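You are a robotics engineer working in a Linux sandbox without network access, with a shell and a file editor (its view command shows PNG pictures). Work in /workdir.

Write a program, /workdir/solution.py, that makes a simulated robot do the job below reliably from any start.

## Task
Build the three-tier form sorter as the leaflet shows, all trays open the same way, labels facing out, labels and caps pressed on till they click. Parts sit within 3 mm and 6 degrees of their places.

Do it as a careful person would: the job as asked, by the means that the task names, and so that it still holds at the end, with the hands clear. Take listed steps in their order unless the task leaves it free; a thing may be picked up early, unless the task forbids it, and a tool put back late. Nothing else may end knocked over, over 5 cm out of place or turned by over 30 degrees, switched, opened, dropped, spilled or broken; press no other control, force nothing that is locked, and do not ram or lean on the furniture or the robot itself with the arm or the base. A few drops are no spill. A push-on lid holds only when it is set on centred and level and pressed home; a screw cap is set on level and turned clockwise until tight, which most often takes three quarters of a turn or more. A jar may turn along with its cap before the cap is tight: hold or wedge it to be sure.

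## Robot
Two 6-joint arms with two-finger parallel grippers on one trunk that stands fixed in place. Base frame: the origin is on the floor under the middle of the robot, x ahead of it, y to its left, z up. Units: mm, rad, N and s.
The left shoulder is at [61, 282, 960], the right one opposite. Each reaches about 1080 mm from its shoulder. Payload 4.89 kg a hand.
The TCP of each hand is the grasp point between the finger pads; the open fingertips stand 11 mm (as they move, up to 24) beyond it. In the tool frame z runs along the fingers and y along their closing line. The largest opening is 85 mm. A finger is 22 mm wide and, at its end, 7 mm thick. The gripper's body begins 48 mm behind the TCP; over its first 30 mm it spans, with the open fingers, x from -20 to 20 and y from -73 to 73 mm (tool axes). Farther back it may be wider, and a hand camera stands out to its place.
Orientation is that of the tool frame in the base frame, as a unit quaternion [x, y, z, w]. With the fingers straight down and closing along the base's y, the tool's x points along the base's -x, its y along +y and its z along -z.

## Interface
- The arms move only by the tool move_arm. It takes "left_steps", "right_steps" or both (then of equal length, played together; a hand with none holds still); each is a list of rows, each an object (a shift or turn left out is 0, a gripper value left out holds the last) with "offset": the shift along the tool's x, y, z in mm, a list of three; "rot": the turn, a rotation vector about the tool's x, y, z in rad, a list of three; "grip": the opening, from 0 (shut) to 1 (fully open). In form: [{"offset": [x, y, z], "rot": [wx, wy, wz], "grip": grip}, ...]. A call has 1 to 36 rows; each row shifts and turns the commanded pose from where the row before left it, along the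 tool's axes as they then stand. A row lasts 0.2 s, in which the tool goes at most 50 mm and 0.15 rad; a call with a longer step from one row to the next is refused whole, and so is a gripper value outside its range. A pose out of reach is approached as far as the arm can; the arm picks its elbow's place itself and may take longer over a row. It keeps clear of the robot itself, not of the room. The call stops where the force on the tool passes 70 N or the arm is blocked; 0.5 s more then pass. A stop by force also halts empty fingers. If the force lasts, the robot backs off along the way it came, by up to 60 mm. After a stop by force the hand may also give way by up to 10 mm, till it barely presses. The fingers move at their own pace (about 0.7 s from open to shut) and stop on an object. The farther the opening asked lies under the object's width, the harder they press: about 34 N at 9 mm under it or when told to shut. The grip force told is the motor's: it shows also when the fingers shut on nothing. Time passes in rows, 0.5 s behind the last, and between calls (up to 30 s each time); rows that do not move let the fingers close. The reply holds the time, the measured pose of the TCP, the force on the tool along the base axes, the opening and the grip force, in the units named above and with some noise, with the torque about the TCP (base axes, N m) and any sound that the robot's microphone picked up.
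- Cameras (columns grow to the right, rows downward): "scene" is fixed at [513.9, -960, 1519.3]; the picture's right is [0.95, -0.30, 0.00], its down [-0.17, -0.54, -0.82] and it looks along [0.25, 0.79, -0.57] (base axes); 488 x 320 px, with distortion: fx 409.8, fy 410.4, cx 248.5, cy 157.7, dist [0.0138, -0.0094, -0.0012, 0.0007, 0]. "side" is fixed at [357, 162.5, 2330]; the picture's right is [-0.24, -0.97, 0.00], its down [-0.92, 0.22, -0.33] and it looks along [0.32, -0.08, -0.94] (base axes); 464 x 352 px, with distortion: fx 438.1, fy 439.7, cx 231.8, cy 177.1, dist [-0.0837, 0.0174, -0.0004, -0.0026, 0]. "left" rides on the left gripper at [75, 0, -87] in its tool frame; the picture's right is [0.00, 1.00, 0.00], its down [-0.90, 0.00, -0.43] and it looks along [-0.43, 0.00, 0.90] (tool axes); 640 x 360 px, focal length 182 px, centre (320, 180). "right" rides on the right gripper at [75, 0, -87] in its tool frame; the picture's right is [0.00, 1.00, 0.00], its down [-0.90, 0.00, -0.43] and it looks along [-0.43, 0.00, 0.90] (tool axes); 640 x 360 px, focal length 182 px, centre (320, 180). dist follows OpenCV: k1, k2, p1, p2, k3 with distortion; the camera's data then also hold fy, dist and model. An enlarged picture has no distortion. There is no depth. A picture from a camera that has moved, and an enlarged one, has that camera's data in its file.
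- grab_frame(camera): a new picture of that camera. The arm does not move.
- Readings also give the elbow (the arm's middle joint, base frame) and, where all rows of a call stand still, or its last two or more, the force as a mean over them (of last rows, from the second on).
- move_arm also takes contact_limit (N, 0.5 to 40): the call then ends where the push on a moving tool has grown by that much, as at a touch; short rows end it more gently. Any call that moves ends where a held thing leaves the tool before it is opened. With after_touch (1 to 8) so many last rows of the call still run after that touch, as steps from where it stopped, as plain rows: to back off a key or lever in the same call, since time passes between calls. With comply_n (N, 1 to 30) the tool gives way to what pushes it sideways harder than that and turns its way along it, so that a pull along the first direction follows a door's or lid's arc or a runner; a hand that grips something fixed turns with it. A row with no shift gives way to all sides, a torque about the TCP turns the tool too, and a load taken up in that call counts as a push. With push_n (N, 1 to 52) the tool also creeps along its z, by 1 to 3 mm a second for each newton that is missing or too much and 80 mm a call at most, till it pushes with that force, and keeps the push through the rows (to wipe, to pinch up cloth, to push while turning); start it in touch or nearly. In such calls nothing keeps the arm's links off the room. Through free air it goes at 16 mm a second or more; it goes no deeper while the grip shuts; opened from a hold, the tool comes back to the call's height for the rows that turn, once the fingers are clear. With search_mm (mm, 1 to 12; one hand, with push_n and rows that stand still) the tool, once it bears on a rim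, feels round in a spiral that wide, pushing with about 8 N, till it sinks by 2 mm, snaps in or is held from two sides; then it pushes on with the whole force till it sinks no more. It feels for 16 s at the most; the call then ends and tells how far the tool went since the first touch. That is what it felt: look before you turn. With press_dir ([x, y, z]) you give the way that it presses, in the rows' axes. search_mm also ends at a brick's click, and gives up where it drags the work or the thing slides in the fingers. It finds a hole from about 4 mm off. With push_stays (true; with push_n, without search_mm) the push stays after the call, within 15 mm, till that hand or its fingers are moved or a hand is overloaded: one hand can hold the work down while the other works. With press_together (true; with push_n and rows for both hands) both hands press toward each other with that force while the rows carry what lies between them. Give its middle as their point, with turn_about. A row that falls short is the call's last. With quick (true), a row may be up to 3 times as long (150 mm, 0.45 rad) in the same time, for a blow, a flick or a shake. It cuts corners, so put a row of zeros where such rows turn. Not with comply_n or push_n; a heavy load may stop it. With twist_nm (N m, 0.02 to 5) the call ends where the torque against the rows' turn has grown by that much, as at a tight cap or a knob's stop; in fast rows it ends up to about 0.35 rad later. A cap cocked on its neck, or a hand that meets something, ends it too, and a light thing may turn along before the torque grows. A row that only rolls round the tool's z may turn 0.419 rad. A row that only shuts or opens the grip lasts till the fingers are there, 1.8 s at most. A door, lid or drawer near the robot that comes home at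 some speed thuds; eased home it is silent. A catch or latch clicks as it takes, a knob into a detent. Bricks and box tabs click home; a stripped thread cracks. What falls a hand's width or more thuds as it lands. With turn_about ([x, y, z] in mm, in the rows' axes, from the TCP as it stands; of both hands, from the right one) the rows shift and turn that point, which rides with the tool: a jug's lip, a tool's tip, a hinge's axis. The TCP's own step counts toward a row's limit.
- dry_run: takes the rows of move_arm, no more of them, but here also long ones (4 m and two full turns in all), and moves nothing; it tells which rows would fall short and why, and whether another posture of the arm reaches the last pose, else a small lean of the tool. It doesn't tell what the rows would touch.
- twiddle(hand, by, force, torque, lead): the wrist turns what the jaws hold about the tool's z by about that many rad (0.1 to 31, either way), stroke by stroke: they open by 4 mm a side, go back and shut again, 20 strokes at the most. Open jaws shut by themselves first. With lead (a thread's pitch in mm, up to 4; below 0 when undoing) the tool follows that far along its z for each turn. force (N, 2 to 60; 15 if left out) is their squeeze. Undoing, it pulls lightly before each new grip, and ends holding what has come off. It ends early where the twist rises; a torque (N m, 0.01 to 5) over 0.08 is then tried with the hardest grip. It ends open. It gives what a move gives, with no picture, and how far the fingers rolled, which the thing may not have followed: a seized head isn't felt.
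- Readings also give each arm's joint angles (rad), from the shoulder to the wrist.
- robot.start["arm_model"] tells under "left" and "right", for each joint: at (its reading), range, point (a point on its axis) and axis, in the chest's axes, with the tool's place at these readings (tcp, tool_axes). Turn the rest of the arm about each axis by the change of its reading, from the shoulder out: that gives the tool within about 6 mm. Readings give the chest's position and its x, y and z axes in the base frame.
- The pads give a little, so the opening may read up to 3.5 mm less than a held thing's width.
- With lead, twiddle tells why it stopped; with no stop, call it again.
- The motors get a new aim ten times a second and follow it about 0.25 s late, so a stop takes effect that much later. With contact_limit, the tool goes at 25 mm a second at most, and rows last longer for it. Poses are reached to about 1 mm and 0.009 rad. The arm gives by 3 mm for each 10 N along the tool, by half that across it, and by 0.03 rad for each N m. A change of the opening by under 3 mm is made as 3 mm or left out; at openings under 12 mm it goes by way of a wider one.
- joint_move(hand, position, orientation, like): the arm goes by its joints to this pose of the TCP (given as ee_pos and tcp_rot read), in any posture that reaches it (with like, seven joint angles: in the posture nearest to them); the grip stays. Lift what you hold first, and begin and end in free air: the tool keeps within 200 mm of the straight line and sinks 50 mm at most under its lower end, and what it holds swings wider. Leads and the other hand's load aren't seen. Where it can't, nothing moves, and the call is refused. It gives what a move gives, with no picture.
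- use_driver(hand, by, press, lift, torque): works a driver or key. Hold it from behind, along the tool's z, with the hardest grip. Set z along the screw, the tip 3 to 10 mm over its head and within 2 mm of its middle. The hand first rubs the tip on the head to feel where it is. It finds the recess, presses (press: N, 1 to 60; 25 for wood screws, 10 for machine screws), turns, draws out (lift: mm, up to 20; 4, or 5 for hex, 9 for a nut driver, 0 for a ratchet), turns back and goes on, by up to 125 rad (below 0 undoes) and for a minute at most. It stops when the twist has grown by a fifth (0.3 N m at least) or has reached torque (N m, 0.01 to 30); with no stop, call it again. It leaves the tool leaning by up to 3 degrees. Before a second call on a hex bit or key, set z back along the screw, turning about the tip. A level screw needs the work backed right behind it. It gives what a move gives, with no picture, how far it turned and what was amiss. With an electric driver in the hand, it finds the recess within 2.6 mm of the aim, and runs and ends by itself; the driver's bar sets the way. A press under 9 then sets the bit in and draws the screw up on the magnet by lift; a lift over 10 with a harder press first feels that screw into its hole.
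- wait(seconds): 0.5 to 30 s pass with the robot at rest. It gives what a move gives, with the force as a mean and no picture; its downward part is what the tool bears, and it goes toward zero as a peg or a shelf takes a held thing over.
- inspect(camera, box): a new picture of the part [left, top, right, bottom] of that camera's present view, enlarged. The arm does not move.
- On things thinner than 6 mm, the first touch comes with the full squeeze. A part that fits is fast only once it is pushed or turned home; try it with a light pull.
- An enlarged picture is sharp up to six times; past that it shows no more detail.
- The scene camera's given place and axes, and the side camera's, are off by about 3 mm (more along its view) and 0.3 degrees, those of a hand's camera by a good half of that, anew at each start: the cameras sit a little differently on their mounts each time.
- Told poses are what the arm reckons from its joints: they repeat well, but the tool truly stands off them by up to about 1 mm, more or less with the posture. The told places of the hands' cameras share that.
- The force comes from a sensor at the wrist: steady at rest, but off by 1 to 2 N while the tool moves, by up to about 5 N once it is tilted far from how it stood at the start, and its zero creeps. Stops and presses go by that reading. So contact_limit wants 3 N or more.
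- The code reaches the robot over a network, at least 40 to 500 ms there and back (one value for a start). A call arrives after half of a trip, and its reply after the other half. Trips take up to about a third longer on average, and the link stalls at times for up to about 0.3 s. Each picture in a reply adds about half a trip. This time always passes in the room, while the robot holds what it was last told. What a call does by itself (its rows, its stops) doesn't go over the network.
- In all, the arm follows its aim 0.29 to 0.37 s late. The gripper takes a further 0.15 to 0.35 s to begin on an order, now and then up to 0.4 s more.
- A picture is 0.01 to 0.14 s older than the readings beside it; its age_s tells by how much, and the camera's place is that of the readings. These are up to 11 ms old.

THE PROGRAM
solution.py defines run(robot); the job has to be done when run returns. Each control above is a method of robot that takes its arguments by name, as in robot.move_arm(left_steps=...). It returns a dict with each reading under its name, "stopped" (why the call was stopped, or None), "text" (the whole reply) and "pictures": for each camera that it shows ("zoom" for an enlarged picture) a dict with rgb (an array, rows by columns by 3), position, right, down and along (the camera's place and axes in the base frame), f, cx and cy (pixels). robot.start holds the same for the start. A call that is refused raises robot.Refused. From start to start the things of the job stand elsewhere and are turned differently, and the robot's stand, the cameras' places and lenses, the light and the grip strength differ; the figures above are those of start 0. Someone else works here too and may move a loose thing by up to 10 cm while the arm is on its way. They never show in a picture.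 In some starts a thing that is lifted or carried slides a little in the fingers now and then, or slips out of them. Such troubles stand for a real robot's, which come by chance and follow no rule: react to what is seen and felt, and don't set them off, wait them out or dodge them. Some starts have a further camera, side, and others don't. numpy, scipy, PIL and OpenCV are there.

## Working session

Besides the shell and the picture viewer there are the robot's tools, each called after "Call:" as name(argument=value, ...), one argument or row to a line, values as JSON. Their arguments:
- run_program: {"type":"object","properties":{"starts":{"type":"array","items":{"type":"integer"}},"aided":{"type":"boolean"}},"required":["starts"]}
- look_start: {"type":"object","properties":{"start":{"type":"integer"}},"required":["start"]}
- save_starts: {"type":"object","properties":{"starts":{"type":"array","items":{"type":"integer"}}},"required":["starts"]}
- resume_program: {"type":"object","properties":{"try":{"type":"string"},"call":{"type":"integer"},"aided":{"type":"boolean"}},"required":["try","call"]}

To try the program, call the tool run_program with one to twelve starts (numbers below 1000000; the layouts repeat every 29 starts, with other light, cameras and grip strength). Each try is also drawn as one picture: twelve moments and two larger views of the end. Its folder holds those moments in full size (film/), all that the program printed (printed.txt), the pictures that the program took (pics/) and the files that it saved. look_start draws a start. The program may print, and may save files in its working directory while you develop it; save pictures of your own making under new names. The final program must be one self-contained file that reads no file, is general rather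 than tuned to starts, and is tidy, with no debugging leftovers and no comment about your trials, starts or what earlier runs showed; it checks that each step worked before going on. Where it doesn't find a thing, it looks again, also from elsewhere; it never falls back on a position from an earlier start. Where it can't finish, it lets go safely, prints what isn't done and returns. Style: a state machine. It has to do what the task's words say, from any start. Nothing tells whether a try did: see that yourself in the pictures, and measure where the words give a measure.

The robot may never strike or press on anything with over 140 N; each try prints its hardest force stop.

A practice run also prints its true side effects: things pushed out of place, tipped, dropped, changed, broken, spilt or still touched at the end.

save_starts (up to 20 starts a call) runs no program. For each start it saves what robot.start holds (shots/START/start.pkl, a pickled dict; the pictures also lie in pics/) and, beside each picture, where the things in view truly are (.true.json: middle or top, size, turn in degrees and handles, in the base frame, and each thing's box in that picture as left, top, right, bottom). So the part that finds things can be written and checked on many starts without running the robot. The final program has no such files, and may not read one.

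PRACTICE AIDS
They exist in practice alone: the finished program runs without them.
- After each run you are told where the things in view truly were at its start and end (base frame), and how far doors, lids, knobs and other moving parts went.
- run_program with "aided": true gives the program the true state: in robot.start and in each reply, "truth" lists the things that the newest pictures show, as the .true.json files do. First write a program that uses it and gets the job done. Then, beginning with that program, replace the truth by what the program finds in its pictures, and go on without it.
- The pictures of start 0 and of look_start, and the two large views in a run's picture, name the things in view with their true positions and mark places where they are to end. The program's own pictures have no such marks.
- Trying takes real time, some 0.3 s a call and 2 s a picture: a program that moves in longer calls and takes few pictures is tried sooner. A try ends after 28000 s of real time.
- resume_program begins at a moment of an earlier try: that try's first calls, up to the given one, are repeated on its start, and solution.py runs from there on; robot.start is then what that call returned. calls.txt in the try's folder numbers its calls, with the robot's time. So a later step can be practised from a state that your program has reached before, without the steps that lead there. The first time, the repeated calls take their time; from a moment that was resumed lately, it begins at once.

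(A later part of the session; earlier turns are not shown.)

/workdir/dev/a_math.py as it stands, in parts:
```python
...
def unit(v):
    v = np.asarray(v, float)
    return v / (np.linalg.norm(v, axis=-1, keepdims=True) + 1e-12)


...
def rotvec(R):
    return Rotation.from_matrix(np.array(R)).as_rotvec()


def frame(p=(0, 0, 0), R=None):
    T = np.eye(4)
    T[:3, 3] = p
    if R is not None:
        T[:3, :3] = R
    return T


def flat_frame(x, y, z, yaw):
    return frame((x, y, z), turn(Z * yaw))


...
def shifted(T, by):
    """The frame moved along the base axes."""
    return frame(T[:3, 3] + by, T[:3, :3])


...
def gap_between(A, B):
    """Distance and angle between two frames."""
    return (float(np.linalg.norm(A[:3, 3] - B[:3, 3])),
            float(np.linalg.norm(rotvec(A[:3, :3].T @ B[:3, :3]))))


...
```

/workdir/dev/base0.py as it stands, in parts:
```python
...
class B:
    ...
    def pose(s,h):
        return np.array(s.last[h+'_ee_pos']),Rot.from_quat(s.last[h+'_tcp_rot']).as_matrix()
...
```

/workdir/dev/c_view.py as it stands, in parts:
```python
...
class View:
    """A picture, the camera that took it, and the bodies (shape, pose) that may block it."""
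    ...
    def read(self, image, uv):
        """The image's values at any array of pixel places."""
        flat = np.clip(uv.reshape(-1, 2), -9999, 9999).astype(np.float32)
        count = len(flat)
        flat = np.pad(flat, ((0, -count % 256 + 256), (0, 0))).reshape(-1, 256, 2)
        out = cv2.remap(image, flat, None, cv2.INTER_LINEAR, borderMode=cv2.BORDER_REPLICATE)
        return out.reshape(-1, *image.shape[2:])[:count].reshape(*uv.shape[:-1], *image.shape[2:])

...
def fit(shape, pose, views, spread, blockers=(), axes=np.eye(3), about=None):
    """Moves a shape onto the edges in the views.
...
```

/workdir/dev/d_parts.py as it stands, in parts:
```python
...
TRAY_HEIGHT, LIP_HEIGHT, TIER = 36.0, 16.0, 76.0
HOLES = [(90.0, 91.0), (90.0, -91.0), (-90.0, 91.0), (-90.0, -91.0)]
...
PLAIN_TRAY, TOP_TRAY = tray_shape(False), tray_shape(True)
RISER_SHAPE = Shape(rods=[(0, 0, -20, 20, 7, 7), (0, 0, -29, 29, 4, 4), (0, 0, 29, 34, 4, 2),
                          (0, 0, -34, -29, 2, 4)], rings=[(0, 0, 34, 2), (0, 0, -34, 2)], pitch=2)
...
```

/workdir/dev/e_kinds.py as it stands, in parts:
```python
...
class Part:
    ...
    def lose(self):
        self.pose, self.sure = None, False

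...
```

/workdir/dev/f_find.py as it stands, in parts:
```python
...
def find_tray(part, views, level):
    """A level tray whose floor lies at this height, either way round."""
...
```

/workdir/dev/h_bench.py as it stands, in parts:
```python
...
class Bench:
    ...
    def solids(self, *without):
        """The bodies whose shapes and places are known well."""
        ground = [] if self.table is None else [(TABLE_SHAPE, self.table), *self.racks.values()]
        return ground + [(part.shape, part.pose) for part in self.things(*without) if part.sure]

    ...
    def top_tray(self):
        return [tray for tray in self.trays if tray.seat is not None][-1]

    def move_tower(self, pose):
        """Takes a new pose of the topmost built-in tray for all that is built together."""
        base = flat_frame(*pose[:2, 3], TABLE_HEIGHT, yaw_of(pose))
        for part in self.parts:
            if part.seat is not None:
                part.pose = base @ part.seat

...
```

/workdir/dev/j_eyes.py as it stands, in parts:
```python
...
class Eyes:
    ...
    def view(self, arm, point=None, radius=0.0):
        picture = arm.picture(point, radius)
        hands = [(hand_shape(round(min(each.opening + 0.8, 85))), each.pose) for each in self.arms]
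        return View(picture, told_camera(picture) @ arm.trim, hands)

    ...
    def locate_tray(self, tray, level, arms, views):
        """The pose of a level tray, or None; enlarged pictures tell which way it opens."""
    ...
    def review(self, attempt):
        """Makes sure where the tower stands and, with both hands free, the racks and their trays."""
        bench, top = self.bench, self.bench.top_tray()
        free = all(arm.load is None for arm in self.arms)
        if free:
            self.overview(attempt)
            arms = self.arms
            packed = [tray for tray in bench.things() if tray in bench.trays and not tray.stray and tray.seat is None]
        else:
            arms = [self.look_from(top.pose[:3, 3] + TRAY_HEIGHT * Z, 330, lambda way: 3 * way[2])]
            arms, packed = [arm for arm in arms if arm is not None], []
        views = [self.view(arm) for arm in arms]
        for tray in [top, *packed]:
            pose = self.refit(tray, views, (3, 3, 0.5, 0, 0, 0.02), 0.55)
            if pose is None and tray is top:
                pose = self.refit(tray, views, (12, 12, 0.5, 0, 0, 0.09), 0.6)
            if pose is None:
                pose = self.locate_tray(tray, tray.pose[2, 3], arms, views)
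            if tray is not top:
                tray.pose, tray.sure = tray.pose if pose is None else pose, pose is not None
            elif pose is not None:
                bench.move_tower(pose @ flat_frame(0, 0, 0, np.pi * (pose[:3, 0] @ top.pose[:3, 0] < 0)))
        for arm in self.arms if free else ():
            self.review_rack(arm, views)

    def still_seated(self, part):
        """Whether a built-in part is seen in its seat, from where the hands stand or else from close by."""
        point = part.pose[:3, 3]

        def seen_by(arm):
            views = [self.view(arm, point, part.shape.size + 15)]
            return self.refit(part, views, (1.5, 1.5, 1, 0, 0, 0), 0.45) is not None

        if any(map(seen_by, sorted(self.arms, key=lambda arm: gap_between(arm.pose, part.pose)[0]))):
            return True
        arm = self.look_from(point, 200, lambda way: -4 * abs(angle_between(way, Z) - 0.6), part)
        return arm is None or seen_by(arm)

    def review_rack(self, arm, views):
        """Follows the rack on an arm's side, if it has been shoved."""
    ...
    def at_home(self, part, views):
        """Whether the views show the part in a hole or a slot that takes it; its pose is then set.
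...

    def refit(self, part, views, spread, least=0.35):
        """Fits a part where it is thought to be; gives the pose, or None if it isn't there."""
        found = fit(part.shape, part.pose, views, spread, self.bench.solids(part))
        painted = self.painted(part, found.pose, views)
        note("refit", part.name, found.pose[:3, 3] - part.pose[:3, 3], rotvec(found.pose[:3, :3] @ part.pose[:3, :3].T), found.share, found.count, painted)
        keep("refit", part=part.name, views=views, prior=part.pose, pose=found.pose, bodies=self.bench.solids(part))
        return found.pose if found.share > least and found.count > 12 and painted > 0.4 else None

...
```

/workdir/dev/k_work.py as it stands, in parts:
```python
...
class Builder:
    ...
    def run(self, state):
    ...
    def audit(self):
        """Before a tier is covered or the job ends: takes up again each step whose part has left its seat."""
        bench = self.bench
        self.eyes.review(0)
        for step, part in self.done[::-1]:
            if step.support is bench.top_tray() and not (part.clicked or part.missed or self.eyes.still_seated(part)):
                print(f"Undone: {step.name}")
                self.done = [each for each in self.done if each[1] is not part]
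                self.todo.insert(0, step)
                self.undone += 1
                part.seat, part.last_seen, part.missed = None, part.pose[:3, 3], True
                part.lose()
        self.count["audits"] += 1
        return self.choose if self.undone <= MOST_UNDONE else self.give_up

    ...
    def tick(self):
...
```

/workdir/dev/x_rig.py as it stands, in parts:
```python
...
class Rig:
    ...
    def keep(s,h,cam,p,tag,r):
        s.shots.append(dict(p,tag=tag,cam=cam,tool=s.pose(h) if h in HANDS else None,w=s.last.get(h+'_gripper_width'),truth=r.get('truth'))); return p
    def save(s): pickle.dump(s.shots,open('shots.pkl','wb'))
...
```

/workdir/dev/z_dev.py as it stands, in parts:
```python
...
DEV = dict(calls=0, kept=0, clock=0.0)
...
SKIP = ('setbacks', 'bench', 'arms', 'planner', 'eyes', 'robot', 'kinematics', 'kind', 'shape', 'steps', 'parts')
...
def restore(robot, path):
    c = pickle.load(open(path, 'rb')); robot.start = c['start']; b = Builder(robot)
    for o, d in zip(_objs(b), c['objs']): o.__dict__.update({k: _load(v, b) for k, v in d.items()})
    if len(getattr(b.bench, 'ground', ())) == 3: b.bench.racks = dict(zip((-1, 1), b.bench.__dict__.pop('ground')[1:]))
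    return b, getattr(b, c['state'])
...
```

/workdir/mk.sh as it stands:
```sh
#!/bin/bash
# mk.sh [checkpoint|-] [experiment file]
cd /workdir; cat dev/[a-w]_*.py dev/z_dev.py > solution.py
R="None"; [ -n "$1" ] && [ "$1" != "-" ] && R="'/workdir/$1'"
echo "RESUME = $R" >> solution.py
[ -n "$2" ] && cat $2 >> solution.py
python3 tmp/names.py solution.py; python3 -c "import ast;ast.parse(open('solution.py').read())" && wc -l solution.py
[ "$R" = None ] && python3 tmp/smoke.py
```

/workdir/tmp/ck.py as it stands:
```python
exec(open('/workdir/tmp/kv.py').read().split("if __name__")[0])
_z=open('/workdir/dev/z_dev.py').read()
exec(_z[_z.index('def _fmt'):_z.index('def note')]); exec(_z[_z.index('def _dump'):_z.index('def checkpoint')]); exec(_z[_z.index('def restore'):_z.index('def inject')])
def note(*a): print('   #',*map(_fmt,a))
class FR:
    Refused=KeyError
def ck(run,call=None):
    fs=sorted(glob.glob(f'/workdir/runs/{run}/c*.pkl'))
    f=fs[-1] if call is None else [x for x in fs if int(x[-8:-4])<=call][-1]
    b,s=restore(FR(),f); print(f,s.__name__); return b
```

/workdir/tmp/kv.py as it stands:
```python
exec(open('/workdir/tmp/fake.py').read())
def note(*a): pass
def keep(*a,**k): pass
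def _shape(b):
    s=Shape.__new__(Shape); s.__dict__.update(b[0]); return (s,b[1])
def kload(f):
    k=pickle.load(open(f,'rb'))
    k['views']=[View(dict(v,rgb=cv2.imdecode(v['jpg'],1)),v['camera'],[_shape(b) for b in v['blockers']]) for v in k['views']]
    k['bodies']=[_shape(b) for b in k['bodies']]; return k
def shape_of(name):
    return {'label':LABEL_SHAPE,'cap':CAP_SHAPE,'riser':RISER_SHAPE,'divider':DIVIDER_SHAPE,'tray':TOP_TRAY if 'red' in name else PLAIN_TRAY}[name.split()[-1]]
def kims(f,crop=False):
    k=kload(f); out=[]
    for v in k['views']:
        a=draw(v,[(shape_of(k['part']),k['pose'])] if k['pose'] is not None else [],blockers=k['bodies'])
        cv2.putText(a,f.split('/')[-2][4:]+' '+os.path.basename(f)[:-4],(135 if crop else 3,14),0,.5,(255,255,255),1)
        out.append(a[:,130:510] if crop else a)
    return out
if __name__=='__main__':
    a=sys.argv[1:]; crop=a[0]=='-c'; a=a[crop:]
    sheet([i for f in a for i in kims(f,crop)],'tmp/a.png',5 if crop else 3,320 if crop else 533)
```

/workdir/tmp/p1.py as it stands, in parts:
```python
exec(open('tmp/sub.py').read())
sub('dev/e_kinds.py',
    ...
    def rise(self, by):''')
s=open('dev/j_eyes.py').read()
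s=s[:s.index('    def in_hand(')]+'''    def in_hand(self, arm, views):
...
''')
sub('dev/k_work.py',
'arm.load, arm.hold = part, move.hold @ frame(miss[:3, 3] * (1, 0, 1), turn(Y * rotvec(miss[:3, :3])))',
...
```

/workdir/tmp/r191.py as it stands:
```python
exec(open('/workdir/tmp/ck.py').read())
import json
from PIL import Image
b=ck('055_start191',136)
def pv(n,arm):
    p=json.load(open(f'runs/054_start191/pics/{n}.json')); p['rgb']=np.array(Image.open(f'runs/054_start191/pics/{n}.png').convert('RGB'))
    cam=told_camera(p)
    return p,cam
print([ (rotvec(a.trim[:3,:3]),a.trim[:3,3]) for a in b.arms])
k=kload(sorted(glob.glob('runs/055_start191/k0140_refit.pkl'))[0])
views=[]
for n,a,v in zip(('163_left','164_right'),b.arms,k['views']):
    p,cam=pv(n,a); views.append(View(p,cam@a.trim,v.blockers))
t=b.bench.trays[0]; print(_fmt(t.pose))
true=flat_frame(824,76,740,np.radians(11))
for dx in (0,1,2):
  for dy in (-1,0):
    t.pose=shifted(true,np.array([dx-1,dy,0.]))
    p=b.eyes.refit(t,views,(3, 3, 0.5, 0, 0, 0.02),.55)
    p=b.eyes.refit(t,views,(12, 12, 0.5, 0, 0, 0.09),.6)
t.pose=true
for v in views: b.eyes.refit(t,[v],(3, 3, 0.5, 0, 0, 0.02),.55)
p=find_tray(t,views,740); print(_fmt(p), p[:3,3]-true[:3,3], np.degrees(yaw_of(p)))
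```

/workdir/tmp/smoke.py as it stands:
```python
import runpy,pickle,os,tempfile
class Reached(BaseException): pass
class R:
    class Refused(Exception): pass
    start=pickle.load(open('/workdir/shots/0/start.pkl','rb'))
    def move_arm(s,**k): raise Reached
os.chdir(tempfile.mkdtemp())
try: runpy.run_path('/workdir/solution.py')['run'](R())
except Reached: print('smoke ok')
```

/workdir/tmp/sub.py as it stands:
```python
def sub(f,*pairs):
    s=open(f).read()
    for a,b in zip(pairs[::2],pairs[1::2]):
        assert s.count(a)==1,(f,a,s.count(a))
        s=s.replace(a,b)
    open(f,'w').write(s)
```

```bash
cd /workdir && cat >> tmp/r191.py <<'EOF'
print('-----')
t.pose=shifted(true,np.array([-1,0,0.])); b.bench.move_tower(b.eyes.refit(t,views,(12, 12, 0.5, 0, 0, 0.09),.6))
def V(n,i):
    p,cam=pv(n,None); return View(p,cam@b.arms[i].trim,[])
done={s.name:(s,p) for s,p in b.done}
for name,pics in (('front right',[('165',1)]),('front left',[('167',0),('168',1),('172',0)]),('rear right',[('176',0)]),('rear left',[('177',0),('181',0),('183',0),('185',0)])):
    s,p=done[name+' riser on the blue tray']
    for n,i in pics:
        print(name,n); v=V(n+'_zoom',i)
        b.eyes.refit(p,[v],(1.5,1.5,1,0,0,0)); b.eyes.refit(p,[v],(6,6,2,0,0,0))
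p.homes['seat']=p.pose; p.seat=None; p.lose()
print(b.eyes.at_home(p,[V('183_zoom',0),V('185_zoom',0)]))
EOF
python3 tmp/r191.py | sed -n '/-----/,$p'; python3 -c "
from PIL import Image, ImageDraw
import glob
fs=sorted(glob.glob('runs/054_start191/pics/*.png'))
fs=[f for f in fs if 183<=int(f.split('/')[-1][:3])][:35]
W=Image.new('RGB',(1280,7*144))
for i,f in enumerate(fs):
    im=Image.open(f).convert('RGB'); im.thumbnail((256,144))
    ImageDraw.Draw(im).text((3,3),f.split('/')[-1],fill=(255,255,0)); W.paste(im,(256*(i%5),144*(i//5)))
W.save('tmp/a.png')
"
```

```text
-----
   # refit blue tray [-3.8 0.3 -0.4] [0.0 0.0 0.001] 0.63 792 1.00
front right 165
   # refit riser [1.8 -2.6 -0.2] [-0.0 -0.0 -0.0] 0.49 95 1.00
   # refit riser [4.0 -0.8 1.0] [0.0 -0.0 -0.0] 0.76 105 1.00
front left 167
   # refit riser [1.3 2.3 -0.1] [0.0 -0.0 0.0] 0.55 95 1.00
   # refit riser [3.0 1.6 0.8] [0.0 -0.0 0.0] 0.79 106 1.00
front left 168
   # refit riser [1.3 0.5 0.6] [0.0 0.0 -0.0] 0.31 106 1.00
   # refit riser [4.3 -0.6 -0.0] [0.0 0.0 -0.0] 0.85 106 1.00
front left 172
   # refit riser [1.9 1.8 -0.5] [0.0 -0.0 0.0] 0.58 91 1.00
   # refit riser [4.1 0.9 1.2] [0.0 -0.0 0.0] 0.85 105 1.00
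rear right 176
   # refit riser [0.0 1.4 0.1] [-0.0 0.0 -0.0] 0.26 105 1.00
   # refit riser [5.1 1.0 -0.6] [-0.0 0.0 0.0] 0.88 94 1.00
rear left 177
   # refit riser [1.5 0.9 0.6] [0.0 -0.0 -0.0] 0.23 106 1.00
   # refit riser [4.7 1.2 0.3] [0.0 0.0 -0.0] 0.85 106 1.00
rear left 181
   # refit riser [1.5 0.1 -0.4] [0.0 0.0 -0.0] 0.40 92 1.00
   # refit riser [5.2 1.7 -0.5] [0.0 0.0 0.0] 0.89 92 1.00
rear left 183
   # refit riser [1.7 0.5 0.3] [0.0 -0.0 -0.0] 0.93 23 1.00
   # refit riser [1.8 0.9 0.2] [0.0 0.0 -0.0] 0.93 23 1.00
rear left 185
   # refit riser [0.0 0.0 0.0] [0.0 0.0 0.0] 0.00 0 1.00
   # refit riser [0.0 0.0 0.0] [0.0 0.0 0.0] 0.00 0 1.00
   # at home riser [0.0 0.0 0.0] 0.00 0
   # at home riser [1.3 -4.1 -0.2] 0.94 26
False
```

View /workdir/tmp/a.png

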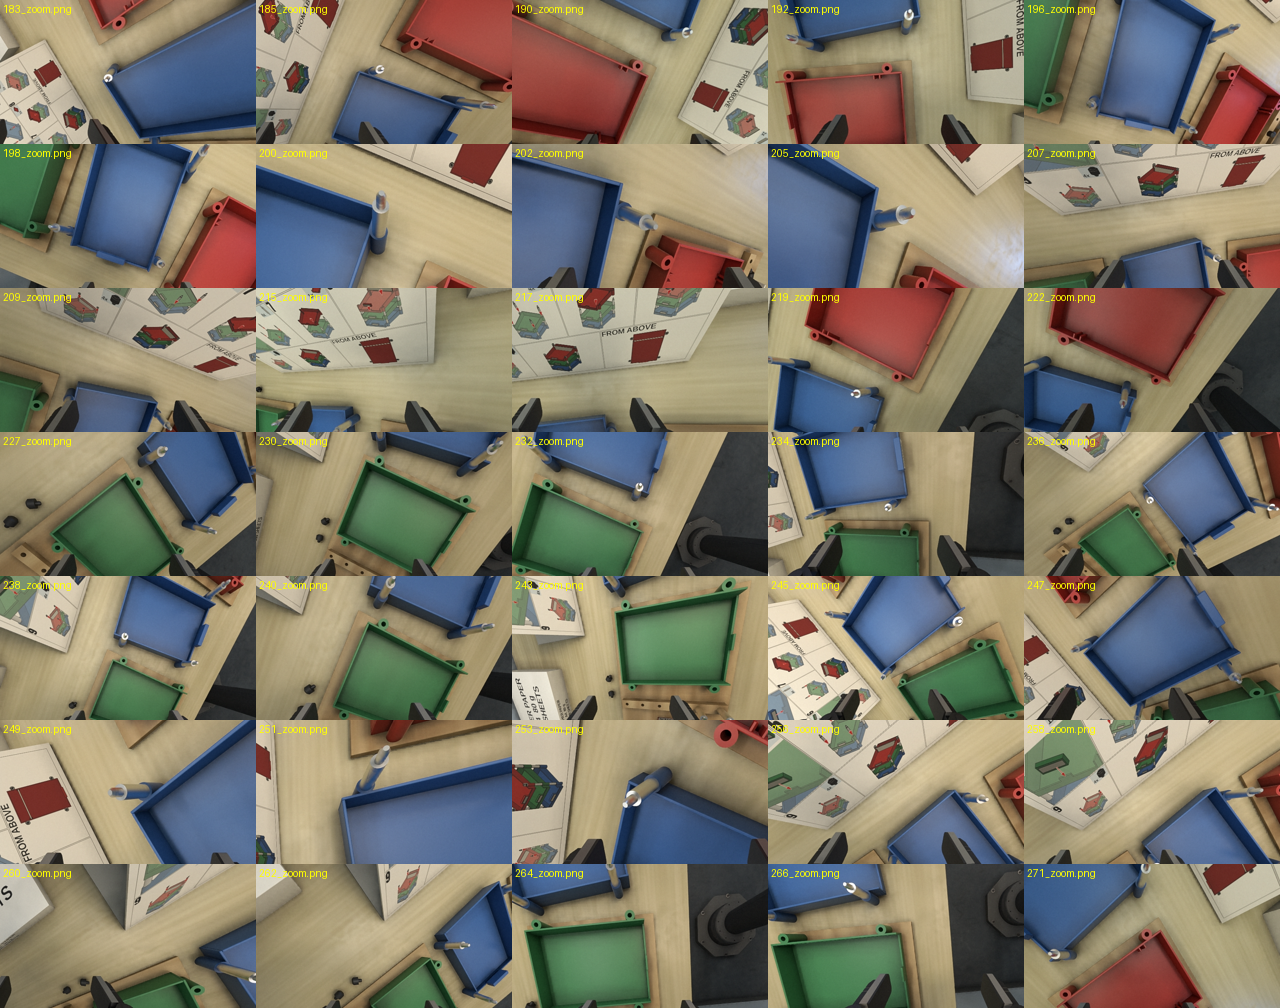

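```bash
cd /workdir && grep -l Undone runs/*/printed.txt; nproc; cat > tmp/aud.py <<'EOF'
exec(open('/workdir/tmp/ck.py').read())
import re, multiprocessing as mp
def note(*a): pass
def job(run):
    out=[]; rng=np.random.default_rng(0)
    L=open(f'{run}/log.txt').read().split('\n'); state=None
    for l in L:
        w=l.split()
        if len(w)>2 and w[1]=='==': state=w[2]
        elif state=='audit' and len(w)>2 and w[1]=='refit':
            if w[2] in('riser','divider'):
                k=kload(f'{run}/k{int(w[0]):04d}_refit.pkl')
                sh=shape_of(k['part'])
                a=fit(sh,k['prior'],k['views'],(1.5,1.5,1,0,0,0),k['bodies'])
                f=fit(sh,k['prior'],k['views'],(5,5,1.5,0,0,0),k['bodies'])
                off=4*unit(np.r_[rng.normal(size=2),0])
                g=fit(sh,shifted(k['prior'],off),k['views'],(5,5,1.5,0,0,0),[(s,shifted(p,off)) for s,p in k['bodies']])
                out.append(('P',w[2],run,w[0],a.share,f.share,g.share,f.count))
    for fn in sorted(glob.glob(f'{run}/k00[01]*_tray.pkl'))[:2]:
        k=kload(fn)
        for v in k['views']:
            for x,y in HOLES:
                p=k['pose']@frame((x,y,TRAY_HEIGHT+20)); B=[(PLAIN_TRAY,k['pose'])]
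                a=fit(RISER_SHAPE,p,[v],(1.5,1.5,1,0,0,0),B); f=fit(RISER_SHAPE,p,[v],(5,5,1.5,0,0,0),B)
                out.append(('N','riser',run,fn[-14:],a.share,f.share,0,f.count))
    return out
runs=sorted(glob.glob('runs/05[13]_*'))
with mp.Pool(4) as P: R=sum(P.map(job,runs),[])
pickle.dump(R,open('tmp/aud.pkl','wb'))
for t in 'PN':
  for n in('riser','divider'):
    for lo,hi in((13,50),(50,999)):
        A=np.array([r[4:] for r in R if r[0]==t and r[1]==n and lo<=r[7]<hi])
        if len(A): print(t,n,lo,len(A),'\n',np.percentile(A[:,:3],[0,2,10,50,90,98,100],axis=0).T)
EOF
OMP_NUM_THREADS=1 timeout 560 python3 tmp/aud.py
```

```text
runs/035_start93/printed.txt
runs/039_start138/printed.txt
runs/042_start167/printed.txt
runs/054_start191/printed.txt
2
P riser 13 10 
 [[0.27 0.29 0.36 0.71 0.82 0.91 0.94]
 [0.6  0.61 0.62 0.75 0.84 0.92 0.94]
 [0.62 0.63 0.66 0.73 0.86 0.92 0.94]]
P riser 50 194 
 [[0.64 0.71 0.77 0.87 0.92 0.94 0.95]
 [0.63 0.7  0.77 0.87 0.92 0.94 0.95]
 [0.63 0.7  0.78 0.87 0.92 0.94 0.95]]
P divider 13 14 
 [[0.48 0.49 0.56 0.9  0.99 0.99 0.99]
 [0.58 0.6  0.71 0.92 0.99 0.99 0.99]
 [0.39 0.43 0.56 0.83 0.99 0.99 0.99]]
P divider 50 8 
 [[0.58 0.63 0.83 0.99 0.99 0.99 0.99]
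 [0.68 0.71 0.83 0.96 0.99 0.99 0.99]
 [0.74 0.77 0.87 0.97 0.99 0.99 0.99]]
N riser 13 25 
 [[0.   0.   0.24 0.44 0.59 0.65 0.65]
 [0.12 0.16 0.41 0.49 0.6  0.65 0.65]
 [0.   0.   0.   0.   0.   0.   0.  ]]
N riser 50 355 
 [[0.04 0.07 0.12 0.2  0.32 0.39 0.45]
 [0.06 0.1  0.15 0.23 0.35 0.44 0.51]
 [0.   0.   0.   0.   0.   0.   0.  ]]
```

```bash
cd /workdir && cat > tmp/aud2.py <<'EOF'
exec(open('/workdir/tmp/ck.py').read())
import re, multiprocessing as mp
def note(*a): pass
def job(run):
    out=[]
    L=open(f'{run}/log.txt').read().split('\n'); state=None
    for l in L:
        w=l.split()
        if len(w)>2 and w[1]=='==': state=w[2]; c=int(w[0])
        elif state=='audit' and len(w)>3 and w[1]=='refit' and w[3]=='tray':
            state=None
            k=kload(f'{run}/k{int(w[0]):04d}_refit.pkl')
            b,_=restore(FR(),f'{run}/c{c:04d}.pkl'); t=b.bench.top_tray(); B=b.bench.solids(t); row=[]
            for sp in ((3,3,.5,0,0,.02),(3,3,2,0,0,.02),(3,3,3.5,0,0,.02)):
                f=fit(t.shape,t.pose,k['views'],sp,B); row+=[np.linalg.norm((f.pose-t.pose)[:2,3]),f.share]
            out.append((run,c,t.name,*row))
    return out
runs=sorted(glob.glob('runs/05[135]_*'))
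with mp.Pool(2) as P: R=sum(P.map(job,runs),[])
A=np.array([r[3:] for r in R]); print(len(A)); print(np.percentile(A,[0,2,10,50,90,98,100],axis=0).T)
for r in R:
    if r[3]>2.5 or r[5]>2.5 or r[4]<.6: print(r[:3],np.array(r[3:]))
EOF
OMP_NUM_THREADS=1 timeout 560 python3 tmp/aud2.py; grep -n "class Part" -A32 dev/e_kinds.py
```

```text
75
[[0.04 0.22 0.41 1.17 2.63 3.22 3.93]
 [0.43 0.47 0.59 0.72 0.79 0.82 0.85]
 [0.19 0.2  0.35 0.86 1.88 2.35 2.75]
 [0.56 0.6  0.7  0.78 0.83 0.85 0.87]
 [0.1  0.19 0.36 0.86 1.79 2.26 2.36]
 [0.61 0.65 0.7  0.78 0.83 0.86 0.87]]
('runs/051_start162', 172, 'blue tray') [2.7  0.7  1.77 0.8  1.44 0.81]
('runs/051_start168', 149, 'blue tray') [3.12 0.68 2.39 0.75 2.29 0.76]
('runs/051_start169', 145, 'blue tray') [3.1  0.62 1.92 0.72 1.83 0.7 ]
('runs/051_start171', 132, 'blue tray') [2.42 0.58 1.71 0.65 1.72 0.66]
('runs/051_start171', 484, 'red tray') [0.27 0.59 1.39 0.67 1.57 0.7 ]
('runs/051_start174', 196, 'blue tray') [1.5  0.59 0.71 0.71 0.39 0.72]
('runs/053_start179', 128, 'blue tray') [2.84 0.66 1.81 0.74 1.54 0.75]
('runs/053_start184', 145, 'blue tray') [2.05 0.54 1.13 0.72 0.83 0.71]
('runs/053_start186', 128, 'blue tray') [2.53 0.78 2.28 0.8  2.23 0.8 ]
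('runs/053_start187', 148, 'blue tray') [2.81 0.72 2.31 0.77 2.05 0.78]
('runs/053_start188', 147, 'blue tray') [3.93 0.43 2.75 0.59 2.36 0.65]
('runs/053_start188', 172, 'blue tray') [3.32 0.49 1.67 0.56 1.01 0.65]
('runs/053_start188', 330, 'green tray') [1.63 0.53 0.86 0.68 0.58 0.68]
('runs/053_start188', 679, 'red tray') [1.05 0.44 0.36 0.6  0.35 0.61]
('runs/055_start191', 136, 'blue tray') [3.05 0.56 1.6  0.72 0.89 0.71]
77:class Part:
78-    """One thing of the kit.
79-
80-    Its pose is None till it is sighted, and rough till it is sure. A doubtful part has been looked
81-    at, but it is not clear which way round it lies. A stray one has left the place where it was
82-    packed. Its homes are the poses in which a hole or a slot would hold it, and its seat is set
83-    once it is built in. A missed one was once not seen in its seat and has not been taken up since.
84-    """
85-
86-    def __init__(self, name, kind, colour):
87-        self.name, self.kind, self.colour = name, kind, colour
88-        self.shape = kind.shape
89-        self.pose = self.seat = None
90-        self.sure = self.doubtful = self.stray = self.laid_out = self.clicked = self.missed = False
91-        self.last_seen, self.homes = None, {}
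92-
93-    def lose(self):
94-        self.pose, self.sure = None, False
95-
96-    def offsets(self, goal):
97-        """How each of its points stands off its place at the goal, were it turned the nearest way."""
98-        poses = goal @ self.kind.turns
99-        nearest = poses[np.einsum("nij,ij->n", poses[:, :3, :3], self.pose[:3, :3]).argmax()]
100-        points = self.shape.points * (Z if self.shape.round else 1)
101-        return apply(self.pose, points) - apply(nearest, points)
```

```bash
cd /workdir && cat > tmp/aud3.py <<'EOF'
exec(open('/workdir/tmp/ck.py').read())
import re, multiprocessing as mp
def note(*a): pass
def job(run):
    out=[]; rng=np.random.default_rng(int(run[-3:]))
    L=open(f'{run}/log.txt').read().split('\n'); state=None
    for l in L:
        w=l.split()
        if len(w)>2 and w[1]=='==': state=w[2]; c=int(w[0])
        elif state=='audit' and len(w)>3 and w[1]=='refit' and w[3]=='tray':
            state=None
            k=kload(f'{run}/k{int(w[0]):04d}_refit.pkl')
            b,_=restore(FR(),f'{run}/c{c:04d}.pkl'); t=b.bench.top_tray(); true=t.pose.copy()
            for d in (0,7,12,25):
                a=rng.choice([0,np.pi,rng.uniform(0,6.3)])
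                b.bench.move_tower(true@flat_frame(d*np.cos(a),d*np.sin(a),0,0)); B=b.bench.solids(t); row=[]
                for sp in ((3,3,.5,0,0,.02),(3,3,3.5,0,0,.02),(12,12,3.5,0,0,.09)):
                    f=fit(t.shape,t.pose,k['views'],sp,B); row+=[np.linalg.norm((f.pose-true)[:2,3]),f.share]
                out.append((d,*row))
    return out
runs=sorted(glob.glob('runs/05[135]_*'))
with mp.Pool(2) as P: R=sum(P.map(job,runs),[])
A=np.array(R); np.save('tmp/aud3.npy',A)
for d in (0,7,12,25):
    B=A[A[:,0]==d][:,1:]
    for i in (0,2,4):
        good=B[:,i]<4
        print(d,i,'good',good.sum(),np.percentile(B[good,i+1],[0,10,50]) if good.any() else '','bad',(~good).sum(),np.percentile(B[~good,i+1],[50,90,100]) if (~good).any() else '')
EOF
OMP_NUM_THREADS=1 timeout 570 python3 tmp/aud3.py
```

```text
0 0 good 75 [0.43 0.59 0.72] bad 0 
0 2 good 75 [0.61 0.7  0.78] bad 0 
0 4 good 74 [0.61 0.72 0.78] bad 1 [0.64 0.64 0.64]
7 0 good 67 [0.43 0.59 0.7 ] bad 8 [0.68 0.75 0.77]
7 2 good 70 [0.56 0.69 0.75] bad 5 [0.7  0.76 0.76]
7 4 good 74 [0.6  0.67 0.76] bad 1 [0.59 0.59 0.59]
12 0 good 28 [0.46 0.52 0.63] bad 47 [0.55 0.63 0.72]
12 2 good 28 [0.59 0.61 0.68] bad 47 [0.58 0.65 0.73]
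12 4 good 73 [0.54 0.66 0.73] bad 2 [0.67 0.71 0.72]
25 0 good 0  bad 75 [0.46 0.54 0.56]
25 2 good 0  bad 75 [0.5  0.56 0.62]
25 4 good 47 [0.44 0.62 0.71] bad 28 [0.56 0.59 0.64]
```

```bash
cd /workdir && cat > tmp/ed.py <<'EOF'
exec(open('tmp/sub.py').read())
sub('dev/j_eyes.py','''        for tray in [top, *packed]:
            pose = self.refit(tray, views, (3, 3, 0.5, 0, 0, 0.02), 0.55)
            if pose is None and tray is top:
                pose = self.refit(tray, views, (12, 12, 0.5, 0, 0, 0.09), 0.6)
            if pose is None:
                pose = self.locate_tray(tray, tray.pose[2, 3], arms, views)
            if tray is not top:
                tray.pose, tray.sure = tray.pose if pose is None else pose, pose is not None
            elif pose is not None:
                bench.move_tower(pose @ flat_frame(0, 0, 0, np.pi * (pose[:3, 0] @ top.pose[:3, 0] < 0)))
        for arm in self.arms if free else ():
            self.review_rack(arm, views)
''','''        pose = self.follow(top, views, 0.4)
        if pose is not None:
            bench.move_tower(pose)
        for tray in packed:
            pose = self.follow(tray, views, 0.58)
            if pose is None or gap_between(pose, tray.pose)[0] > 8:
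                pose = self.locate_tray(tray, tray.pose[2, 3], arms, views)
            tray.pose, tray.sure = tray.pose if pose is None else pose, pose is not None
        for arm in self.arms if free else ():
            self.review_rack(arm, views)

    def follow(self, tray, views, least):
        """The pose of a level tray that may have been shoved, or None.

        Two cameras far off agree on it only if its height is left free.
        """
        bodies, level = self.bench.solids(tray), tray.pose[2, 3]
        guesses = [tray.pose, fit(tray.shape, tray.pose, views, (12, 12, 0.5, 0, 0, 0.09), bodies).pose]
        anew = find_tray(tray, views, level)
        if anew is not None:
            guesses.append(anew @ flat_frame(0, 0, 0, np.pi * (anew[:3, 0] @ tray.pose[:3, 0] < 0)))
        spread = (3, 3, 3.5 if len(views) > 1 else 0.5, 0, 0, 0.02)
        found = max((fit(tray.shape, guess, views, spread, bodies) for guess in guesses),
                    key=lambda each: each.share * min(each.count, 120))
        note("follow", tray.name, found.pose[:3, 3] - tray.pose[:3, 3], rotvec(found.pose[:3, :3] @ tray.pose[:3, :3].T), found.share, found.count)
        keep("follow", part=tray.name, views=views, prior=tray.pose, pose=found.pose, bodies=bodies)
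        return shifted(found.pose, (level - found.pose[2, 3]) * Z) if found.share > least else None
''','''        def seen_by(arm):
            views = [self.view(arm, point, part.shape.size + 15)]
            return self.refit(part, views, (1.5, 1.5, 1, 0, 0, 0), 0.45) is not None
''','''        def seen_by(arm, fewest=50):
            views = [self.view(arm, point, part.shape.size + 15)]
            return self.refit(part, views, (5, 5, 1.5, 0, 0, 0), 0.52, fewest) is not None
''','''        return arm is None or seen_by(arm)
''','''        return arm is None or seen_by(arm, 12)
''','''    def refit(self, part, views, spread, least=0.35):''','''    def refit(self, part, views, spread, least=0.35, fewest=12):''',
'''found.count > 12 and painted''','''found.count > fewest and painted''')
sub('dev/k_work.py','''                part.seat, part.last_seen, part.missed = None, part.pose[:3, 3], True
                part.lose()
''','''                part.seat, part.last_seen, part.missed, part.sure = None, part.pose[:3, 3], True, False
''')
EOF
python3 tmp/ed.py; cat tmp/fake.py | head -20; cat > tmp/aud4.py <<'EOF'
exec(open('/workdir/tmp/ck.py').read())
import re, multiprocessing as mp, time
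def note(*a): pass
def job(run):
    out=[]; rng=np.random.default_rng(int(run[-3:]))
    L=open(f'{run}/log.txt').read().split('\n'); state=None
    for l in L:
        w=l.split()
        if len(w)>2 and w[1]=='==': state=w[2]; c=int(w[0])
        elif state in('audit','recover') and len(w)>3 and w[1]=='refit' and w[3]=='tray':
            k=kload(f'{run}/k{int(w[0]):04d}_refit.pkl')
            b,_=restore(FR(),f'{run}/c{c:04d}.pkl'); t=b.bench.top_tray(); true=t.pose.copy()
            for d,V in ((0,k['views']),(12,k['views']),(25,k['views']),(1,k['views'][:1])) if state=='audit' else ((-1,k['views']),):
                a=rng.choice([0,np.pi,rng.uniform(0,6.3)])
                b.bench.move_tower(true@flat_frame(d*np.cos(a),d*np.sin(a),0,0)); t0=time.time()
                p=b.eyes.follow(t,V,.4)
                e=99 if p is None else np.linalg.norm((p-true)[:2,3])
                if e>4: print(run,c,state,t.name,d,len(V),round(e,1),flush=True)
                out.append((d,e,time.time()-t0))
            state=None
    return out
runs=sorted(glob.glob('runs/05[135]_*'))
with mp.Pool(2) as P: R=sum(P.map(job,runs),[])
A=np.array(R)
for d in (0,12,25,1,-1):
    B=A[A[:,0]==d]; print(d,len(B),np.percentile(B[:,1],[50,90,98,100]),B[:,2].mean())
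EOF
OMP_NUM_THREADS=1 timeout 570 python3 tmp/aud4.py
```

```text
exec(open('/workdir/tmp/lib.py').read())
class FakeRobot:
    def __init__(s,n): s.start=pickle.load(open(f'/workdir/shots/{n}/start.pkl','rb'))
def truth(n):
    T={}
    for f in glob.glob(f'/workdir/shots/{n}/pics/*.true.json'):
        for t in json.load(open(f))['things']: T[(t['name'],tuple(t['centre']))]=t
    return list(T.values())
def why(pl,p,pose=None):
    b=pl.bench; k=p.kind; B=b.obstacles(p); pose=p.pose if pose is None else pose
    tools=((pose@k.turns)[:,None]@k.holds).reshape(-1,4,4); W=np.tile(np.rint(k.widths),len(k.turns))
    h=pl.hand_costs(tools,W,B,SPARE); h0=pl.hand_costs(tools,W,b.ground[:1],SPARE); print('   hand ok',np.isfinite(h).sum(),'table only',np.isfinite(h0).sum(),'in table frame',(inverse(b.table)@pose)[:3,3].round())
    for a in pl.arms:
        q,room=a.kinematics.solve(tools); ok=np.isfinite(h0)&(room>.04)
        print('   ',a.hand,'reach',ok.sum(),'and hand',(ok&np.isfinite(h)).sum())
        for j,(sh,P) in enumerate(B):
            if ok.any():
                n1=(clearance(*a.link_balls(q[ok]),[(sh,P)],30.)<=0).sum(); n2=(~np.isfinite(pl.hand_costs(tools[ok],W[ok],[(sh,P)],SPARE))).sum()
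                if n1 or n2: print('      body',j,apply(P,sh.middle).round(),round(sh.size),'links',n1,'hand',n2)
def why2(pl,p,goal):
runs/051_start161 147 audit blue tray 1 1 5.6
runs/051_start165 543 audit red tray 25 2 24.2
runs/051_start161 338 audit green tray 1 1 4.2
runs/051_start161 629 audit red tray 1 1 5.2
runs/051_start162 172 audit blue tray 1 1 5.0
runs/051_start168 149 audit blue tray 1 1 7.8
runs/051_start169 145 audit blue tray 12 2 5.4
runs/051_start169 145 audit blue tray 25 2 4.9
runs/051_start164 128 audit blue tray 12 2 4.5
runs/051_start171 132 audit blue tray 12 2 5.4
runs/051_start171 132 audit blue tray 1 1 6.4
runs/051_start171 484 audit red tray 1 1 4.1
runs/053_start177 552 audit red tray 25 2 18.6
runs/051_start174 604 audit red tray 25 2 5.2
runs/051_start176 676 audit red tray 25 2 27.0
runs/053_start181 624 audit red tray 25 2 16.4
runs/053_start186 593 audit red tray 25 2 16.3
runs/053_start182 553 audit red tray 1 1 4.1
runs/053_start183 532 audit red tray 25 2 14.3
runs/053_start183 532 audit red tray 1 1 4.1
runs/053_start188 147 audit blue tray 1 1 9.4
runs/053_start184 145 audit blue tray 1 1 4.5
runs/053_start188 172 audit blue tray 1 1 7.9
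runs/053_start188 330 audit green tray 1 1 5.2
runs/053_start184 535 audit red tray 25 2 14.8
runs/055_start191 136 audit blue tray 1 1 6.0
runs/053_start188 679 audit red tray 1 1 5.5
0 75 [0.88 2.11 2.36 3.67] 0.5207348728179931
12 75 [0.97 2.34 4.96 5.39] 0.5269863700866699
25 75 [ 0.98  5.12 21.54 27.  ] 0.5289657847086588
1 75 [2.35 5.2  7.86 9.4 ] 0.2505027675628662
-1 28 [0.72 1.62 1.96 2.06] 0.5313810961587089
```

```bash
cd /workdir && python3 - <<'EOF'
s=open('tmp/r191.py').read().split("for dx in")[0]
exec(s)
for d in (0,1,2):
    b.bench.move_tower(shifted(true,np.array([d-1,0,0.]))); p=b.eyes.follow(t,views,.4); print((p-true)[:3,3])
EOF
for r in 035_start93 039_start138 042_start167; do echo $r; grep -B3 -A4 Undone runs/$r/printed.txt; tail -1 runs/$r/printed.txt | cut -c1-100; ls runs/$r | grep -c pkl; done; grep -n "== audit" -A12 runs/042_start167/log.txt | cut -c1-160 | head -70
```

```text
/workdir/runs/055_start191/c0136.pkl audit
[(array([0., 0., 0.]), array([ 0.77, -0.01,  0.49])), (array([0., 0., 0.]), array([ 1.65, -2.69, -1.45]))]
<823.3 77.3 740.0 x[0.98 0.19 0.  ] z[0. 0. 1.]>
   # follow blue tray [-1.4 1.5 -3.5] [0.0 0.0 0.003] 0.74 786
[-2.36  1.47  0.  ]
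   # follow blue tray [-2.8 1.3 -3.3] [0.0 0.0 0.003] 0.73 803
[-2.81  1.35  0.  ]
   # follow blue tray [-3.8 1.4 -3.3] [-0.0 0.0 0.003] 0.73 814
[-2.77  1.43  0.  ]
035_start93
Done: rear right cap on the red tray
Done: front left cap on the red tray
Done: front right cap on the red tray
Undone: red label
Done: red label
The sorter is built.
The sorter is built.
0
039_start138
Done: rear right riser on the green tray
Done: front left riser on the green tray
Done: front right riser on the green tray
Undone: rear right riser on the green tray
Done: rear right riser on the green tray
Undone: rear right riser on the green tray
Done: rear right riser on the green tray
Undone: rear right riser on the green tray
Done: rear right riser on the green tray
Undone: rear right riser on the green tray
Done: rear right riser on the green tray
Undone: rear right riser on the green tray
Done: rear right riser on the green tray
Undone: rear right riser on the green tray
Done: rear right riser on the green tray
Undone: rear right riser on the green tray
Done: rear right riser on the green tray
Undone: rear right riser on the green tray
Done: rear right riser on the green tray
Undone: rear right riser on the green tray
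Not done: rear right riser on the green tray, red tray, divider, red label, rear left cap on the red tray, rear right cap on the red tray, front left cap on the red tray, front right cap on the red tray
Not done: rear right riser on the green tray, red tray, divider, red label, rear left cap on the red
275
042_start167
Done: rear right riser on the green tray
Done: front left riser on the green tray
Done: front right riser on the green tray
Undone: rear left riser on the green tray
Done: rear left riser on the green tray
Undone: rear right riser on the green tray
Done: rear right riser on the green tray
Done: red tray
Done: divider
Done: red label
The sorter is built.
326
134: 143 == audit t=249 cpu=26
135- 147 refit blue tray [-3.8 -0.6 -0.6] [-0.0 0.0 -0.002] 0.61 796 1.00
136- 147 refit green tray [-2.1 -1.5 -0.3] [0.0 0.0 0.006] 0.77 940 1.00
137- 147 refit red tray [-1.1 0.1 -0.2] [-0.0 0.0 0.0] 0.71 1101 1.00
138- 147 shoved [-0.6 -0.8 -0.1] 0.74 0.73 356
139- 147 shoved [-5.0 0.4 -0.1] 0.65 0.65 490
140- 148 refit riser [0.0 0.4 -0.2] [-0.0 0.0 0.0] 0.36 91 1.00
141- 149 refit riser [2.1 -1.0 0.4] [-0.0 -0.0 -0.0] 0.77 106 1.00
142- 150 refit riser [0.4 1.7 0.1] [-0.0 -0.0 -0.0] 0.90 105 1.00
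143- 151 refit riser [1.0 1.8 0.3] [0.0 -0.0 0.0] 0.51 43 1.00
144- 152 refit riser [-0.9 1.9 -0.9] [-0.0 -0.0 -0.0] 0.76 92 1.00
145- 152 == choose t=256 cpu=28
146- 152 plan green tray 0.74 0.06 0.80 0.65
--
272: 291 == audit t=521 cpu=62
273- 295 refit green tray [-2.5 -2.6 -0.5] [-0.0 0.0 0.003] 0.66 811 1.00
274- 295 refit red tray [-0.2 -0.2 -0.2] [-0.0 0.0 -0.002] 0.72 1012 1.00
275- 295 shoved [-0.7 -1.0 -0.1] 0.79 0.78 388
276- 295 shoved [-0.3 0.0 -0.1] 0.65 0.65 494
277- 296 refit riser [1.7 2.8 -0.2] [-0.0 0.0 0.0] 0.65 92 1.00
278- 297 refit riser [-0.5 2.9 -0.3] [0.0 -0.0 -0.0] 0.85 95 1.00
279- 298 refit riser [0.0 0.0 0.0] [0.0 0.0 0.0] 0.00 0 1.00
280- 299 refit riser [0.0 0.0 0.0] [0.0 0.0 0.0] 0.00 0 1.00
281- 302 refit riser [2.5 1.5 0.3] [-0.0 0.0 0.0] 0.52 106 1.00
282- 303 refit riser [0.0 0.0 0.0] [0.0 0.0 0.0] 0.00 0 1.00
283- 304 refit riser [0.0 0.0 0.0] [0.0 0.0 0.0] 0.00 0 1.00
284- 306 refit riser [0.1 -0.3 0.1] [-0.0 0.0 -0.0] 0.26 106 1.00
--
297: 317 == audit t=559 cpu=65
298- 321 refit green tray [-0.4 -0.4 -0.4] [-0.0 0.0 -0.001] 0.67 767 1.00
299- 321 refit red tray [0.0 0.2 -0.2] [-0.0 0.0 -0.002] 0.73 997 1.00
300- 321 shoved [-0.5 -0.7 -0.1] 0.79 0.77 390
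301- 321 shoved [0.0 0.2 -0.1] 0.66 0.65 493
302- 322 refit riser [0.7 -0.7 0.8] [0.0 -0.0 0.0] 0.29 105 1.00
303- 323 refit riser [0.8 0.7 0.2] [0.0 -0.0 -0.0] 0.87 106 1.00
304- 324 refit riser [0.5 -0.1 0.3] [-0.0 0.0 -0.0] 0.27 105 1.00
305- 325 refit riser [1.2 -0.5 -0.3] [-0.0 -0.0 -0.0] 0.76 92 1.00
306- 326 refit riser [0.0 0.0 0.0] [0.0 0.0 0.0] 0.00 0 1.00
307- 327 refit riser [0.0 0.0 0.0] [0.0 0.0 0.0] 0.00 0 1.00
308- 330 refit riser [0.6 0.4 0.0] [0.0 0.0 -0.0] 0.24 106 1.00
309- 330 == choose t=575 cpu=67
--
321: 341 == audit t=591 cpu=67
322- 346 refit green tray [-0.0 -0.0 -0.4] [-0.0 0.0 -0.0] 0.68 771 1.00
323- 346 refit red tray [0.078 -0.015 -0.188] [-0.0 0.0 0.001] 0.74 1003 1.00
324- 346 shoved [-4.6 -1.4 -0.1] 0.80 0.78 389
325- 346 shoved [-0.059 0.108 -0.092] 0.68 0.68 493
326- 347 refit riser [0.5 -1.1 0.7] [0.0 -0.0 0.0] 0.30 105 1.00
327- 348 refit riser [0.9 0.7 0.2] [0.0 -0.0 0.0] 0.88 106 1.00
328- 349 refit riser [-0.6 1.7 -0.5] [-0.0 -0.0 -0.0] 0.32 91 1.00
329- 350 refit riser [1.2 -0.7 -0.3] [-0.0 0.0 -0.0] 0.75 92 1.00
330- 350 == choose t=598 cpu=70
331- 350 plan red tray 1.05 0.58 1.63 0.70
332- 350 move red tray right 1.05 3.00 True <862.4 -188.1 784.4 x[-0.93 -0.1  -0.34] z[ 0.34  0.04 -0.94]> <878.4 120.4 892.0 x[0.99 0.11 0.  ] z[0. 0. 1.]>
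333- 350 == fetch t=598 cpu=70
--
624: 692 == audit t=1354 cpu=236
625- 696 refit red tray [-1.4 -1.9 -0.6] [-0.0 -0.0 0.001] 0.63 530 1.00
626- 696 shoved [-0.3 -0.5 -0.1] 0.79 0.77 379
627- 696 shoved [0.03 -0.017 -0.125] 0.74 0.73 628
628- 697 refit divider [-0.3 2.5 -0.4] [-0.0 -0.0 -0.0] 0.50 65 1.00
629- 697 == choose t=1360 cpu=238
630- 697 == finish t=1360 cpu=238
```

```bash
cd /workdir && ls runs/055_start191/c01*.pkl && cat > dev/e15.py <<'EOF'
def experiment(b, state):
    b.part.stray = True
    b.tick()
    real = b.eyes.still_seated
    forced = [p for s, p in b.done if s.name.startswith('rear')]
    b.eyes.still_seated = lambda part: real(part) and part not in forced
    global SKIP
    SKIP += ('still_seated',)
    DEV['until'] = lambda b, s: len(b.done) >= 6 or DEV['calls'] > 420
    return b.choose
EOF
./mk.sh runs/055_start191/c0118.pkl dev/e15.py
```

```text
runs/055_start191/c0100.pkl
runs/055_start191/c0108.pkl
runs/055_start191/c0110.pkl
runs/055_start191/c0113.pkl
runs/055_start191/c0117.pkl
runs/055_start191/c0118.pkl
runs/055_start191/c0126.pkl
runs/055_start191/c0128.pkl
runs/055_start191/c0131.pkl
runs/055_start191/c0135.pkl
runs/055_start191/c0136.pkl
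runs/055_start191/c0144.pkl
2888 solution.py
```

Call:
resume_program(
  try="055_start191",
  call=118,
)

```text
start 191: the program ran to its end; ended at 521 s after 145 calls; force stops 0; side effects: none; picture: runs/056_start191/film.png
truly, at the start (base frame, mm): blue form tray middle [822.0, 77.0, 758.0], turned -79.0 degrees; riser middle [643.0, 446.0, 784.0], turned -85.0 degrees; riser middle [710.0, -329.0, 784.0], turned -85.0 degrees; riser middle [689.0, 451.0, 784.0], turned -85.0 degrees; riser middle [872.0, 468.0, 784.0], turned -85.0 degrees; green form tray middle [771.0, 308.0, 766.0], turned -85.0 degrees; riser middle [755.0, -326.0, 784.0], turned -85.0 degrees; riser middle [735.0, 455.0, 784.0], turned -85.0 degrees; riser middle [939.0, -310.0, 784.0], turned -85.0 degrees; riser middle [801.0, -322.0, 784.0], turned -85.0 degrees; red form tray middle [812.0, -170.0, 766.0], turned -85.0 degrees; divider middle [828.0, -370.0, 768.0], turned 5.0 degrees; blue label clip middle [842.0, 516.0, 758.0], turned 5.0 degrees; green label clip middle [664.0, 532.0, 751.0], turned 9.0 degrees; red label clip middle [753.0, 507.0, 758.0], turned 5.0 degrees; corner cap middle [933.0, 399.0, 749.0], turned 62.0 degrees
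truly, at the end (base frame, mm): blue form tray middle [823.0, 77.0, 758.0], turned -79.0 degrees; riser middle [643.0, 446.0, 784.0], turned -85.0 degrees; riser middle [710.0, -329.0, 784.0], turned -85.0 degrees; riser middle [689.0, 451.0, 784.0], turned -85.0 degrees; riser middle [893.0, 184.0, 796.0], turned -38.0 degrees; green form tray middle [823.0, 78.0, 834.0], turned -79.0 degrees; riser middle [753.0, -29.0, 796.0], turned -39.0 degrees; riser middle [717.0, 149.0, 796.0], turned -137.0 degrees; riser middle [929.0, 6.0, 796.0], turned -58.0 degrees; riser middle [801.0, -322.0, 784.0], turned -85.0 degrees; red form tray middle [812.0, -170.0, 766.0], turned -85.0 degrees; divider middle [828.0, -370.0, 768.0], turned 5.0 degrees; blue label clip middle [710.0, 55.0, 766.0], turned -79.0 degrees; green label clip middle [664.0, 532.0, 751.0], turned 9.0 degrees; red label clip middle [753.0, 507.0, 758.0], turned 5.0 degrees; corner cap middle [933.0, 399.0, 749.0], turned 62.0 degrees
Done: front right riser on the blue tray
Undone: front right riser on the blue tray
Undone: rear right riser on the blue tray
Undone: rear left riser on the blue tray
Setback: the riser is not seen in its seat
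Done: rear left riser on the blue tray
Done: rear right riser on the blue tray
Done: front right riser on the blue tray
Done: green tray
```

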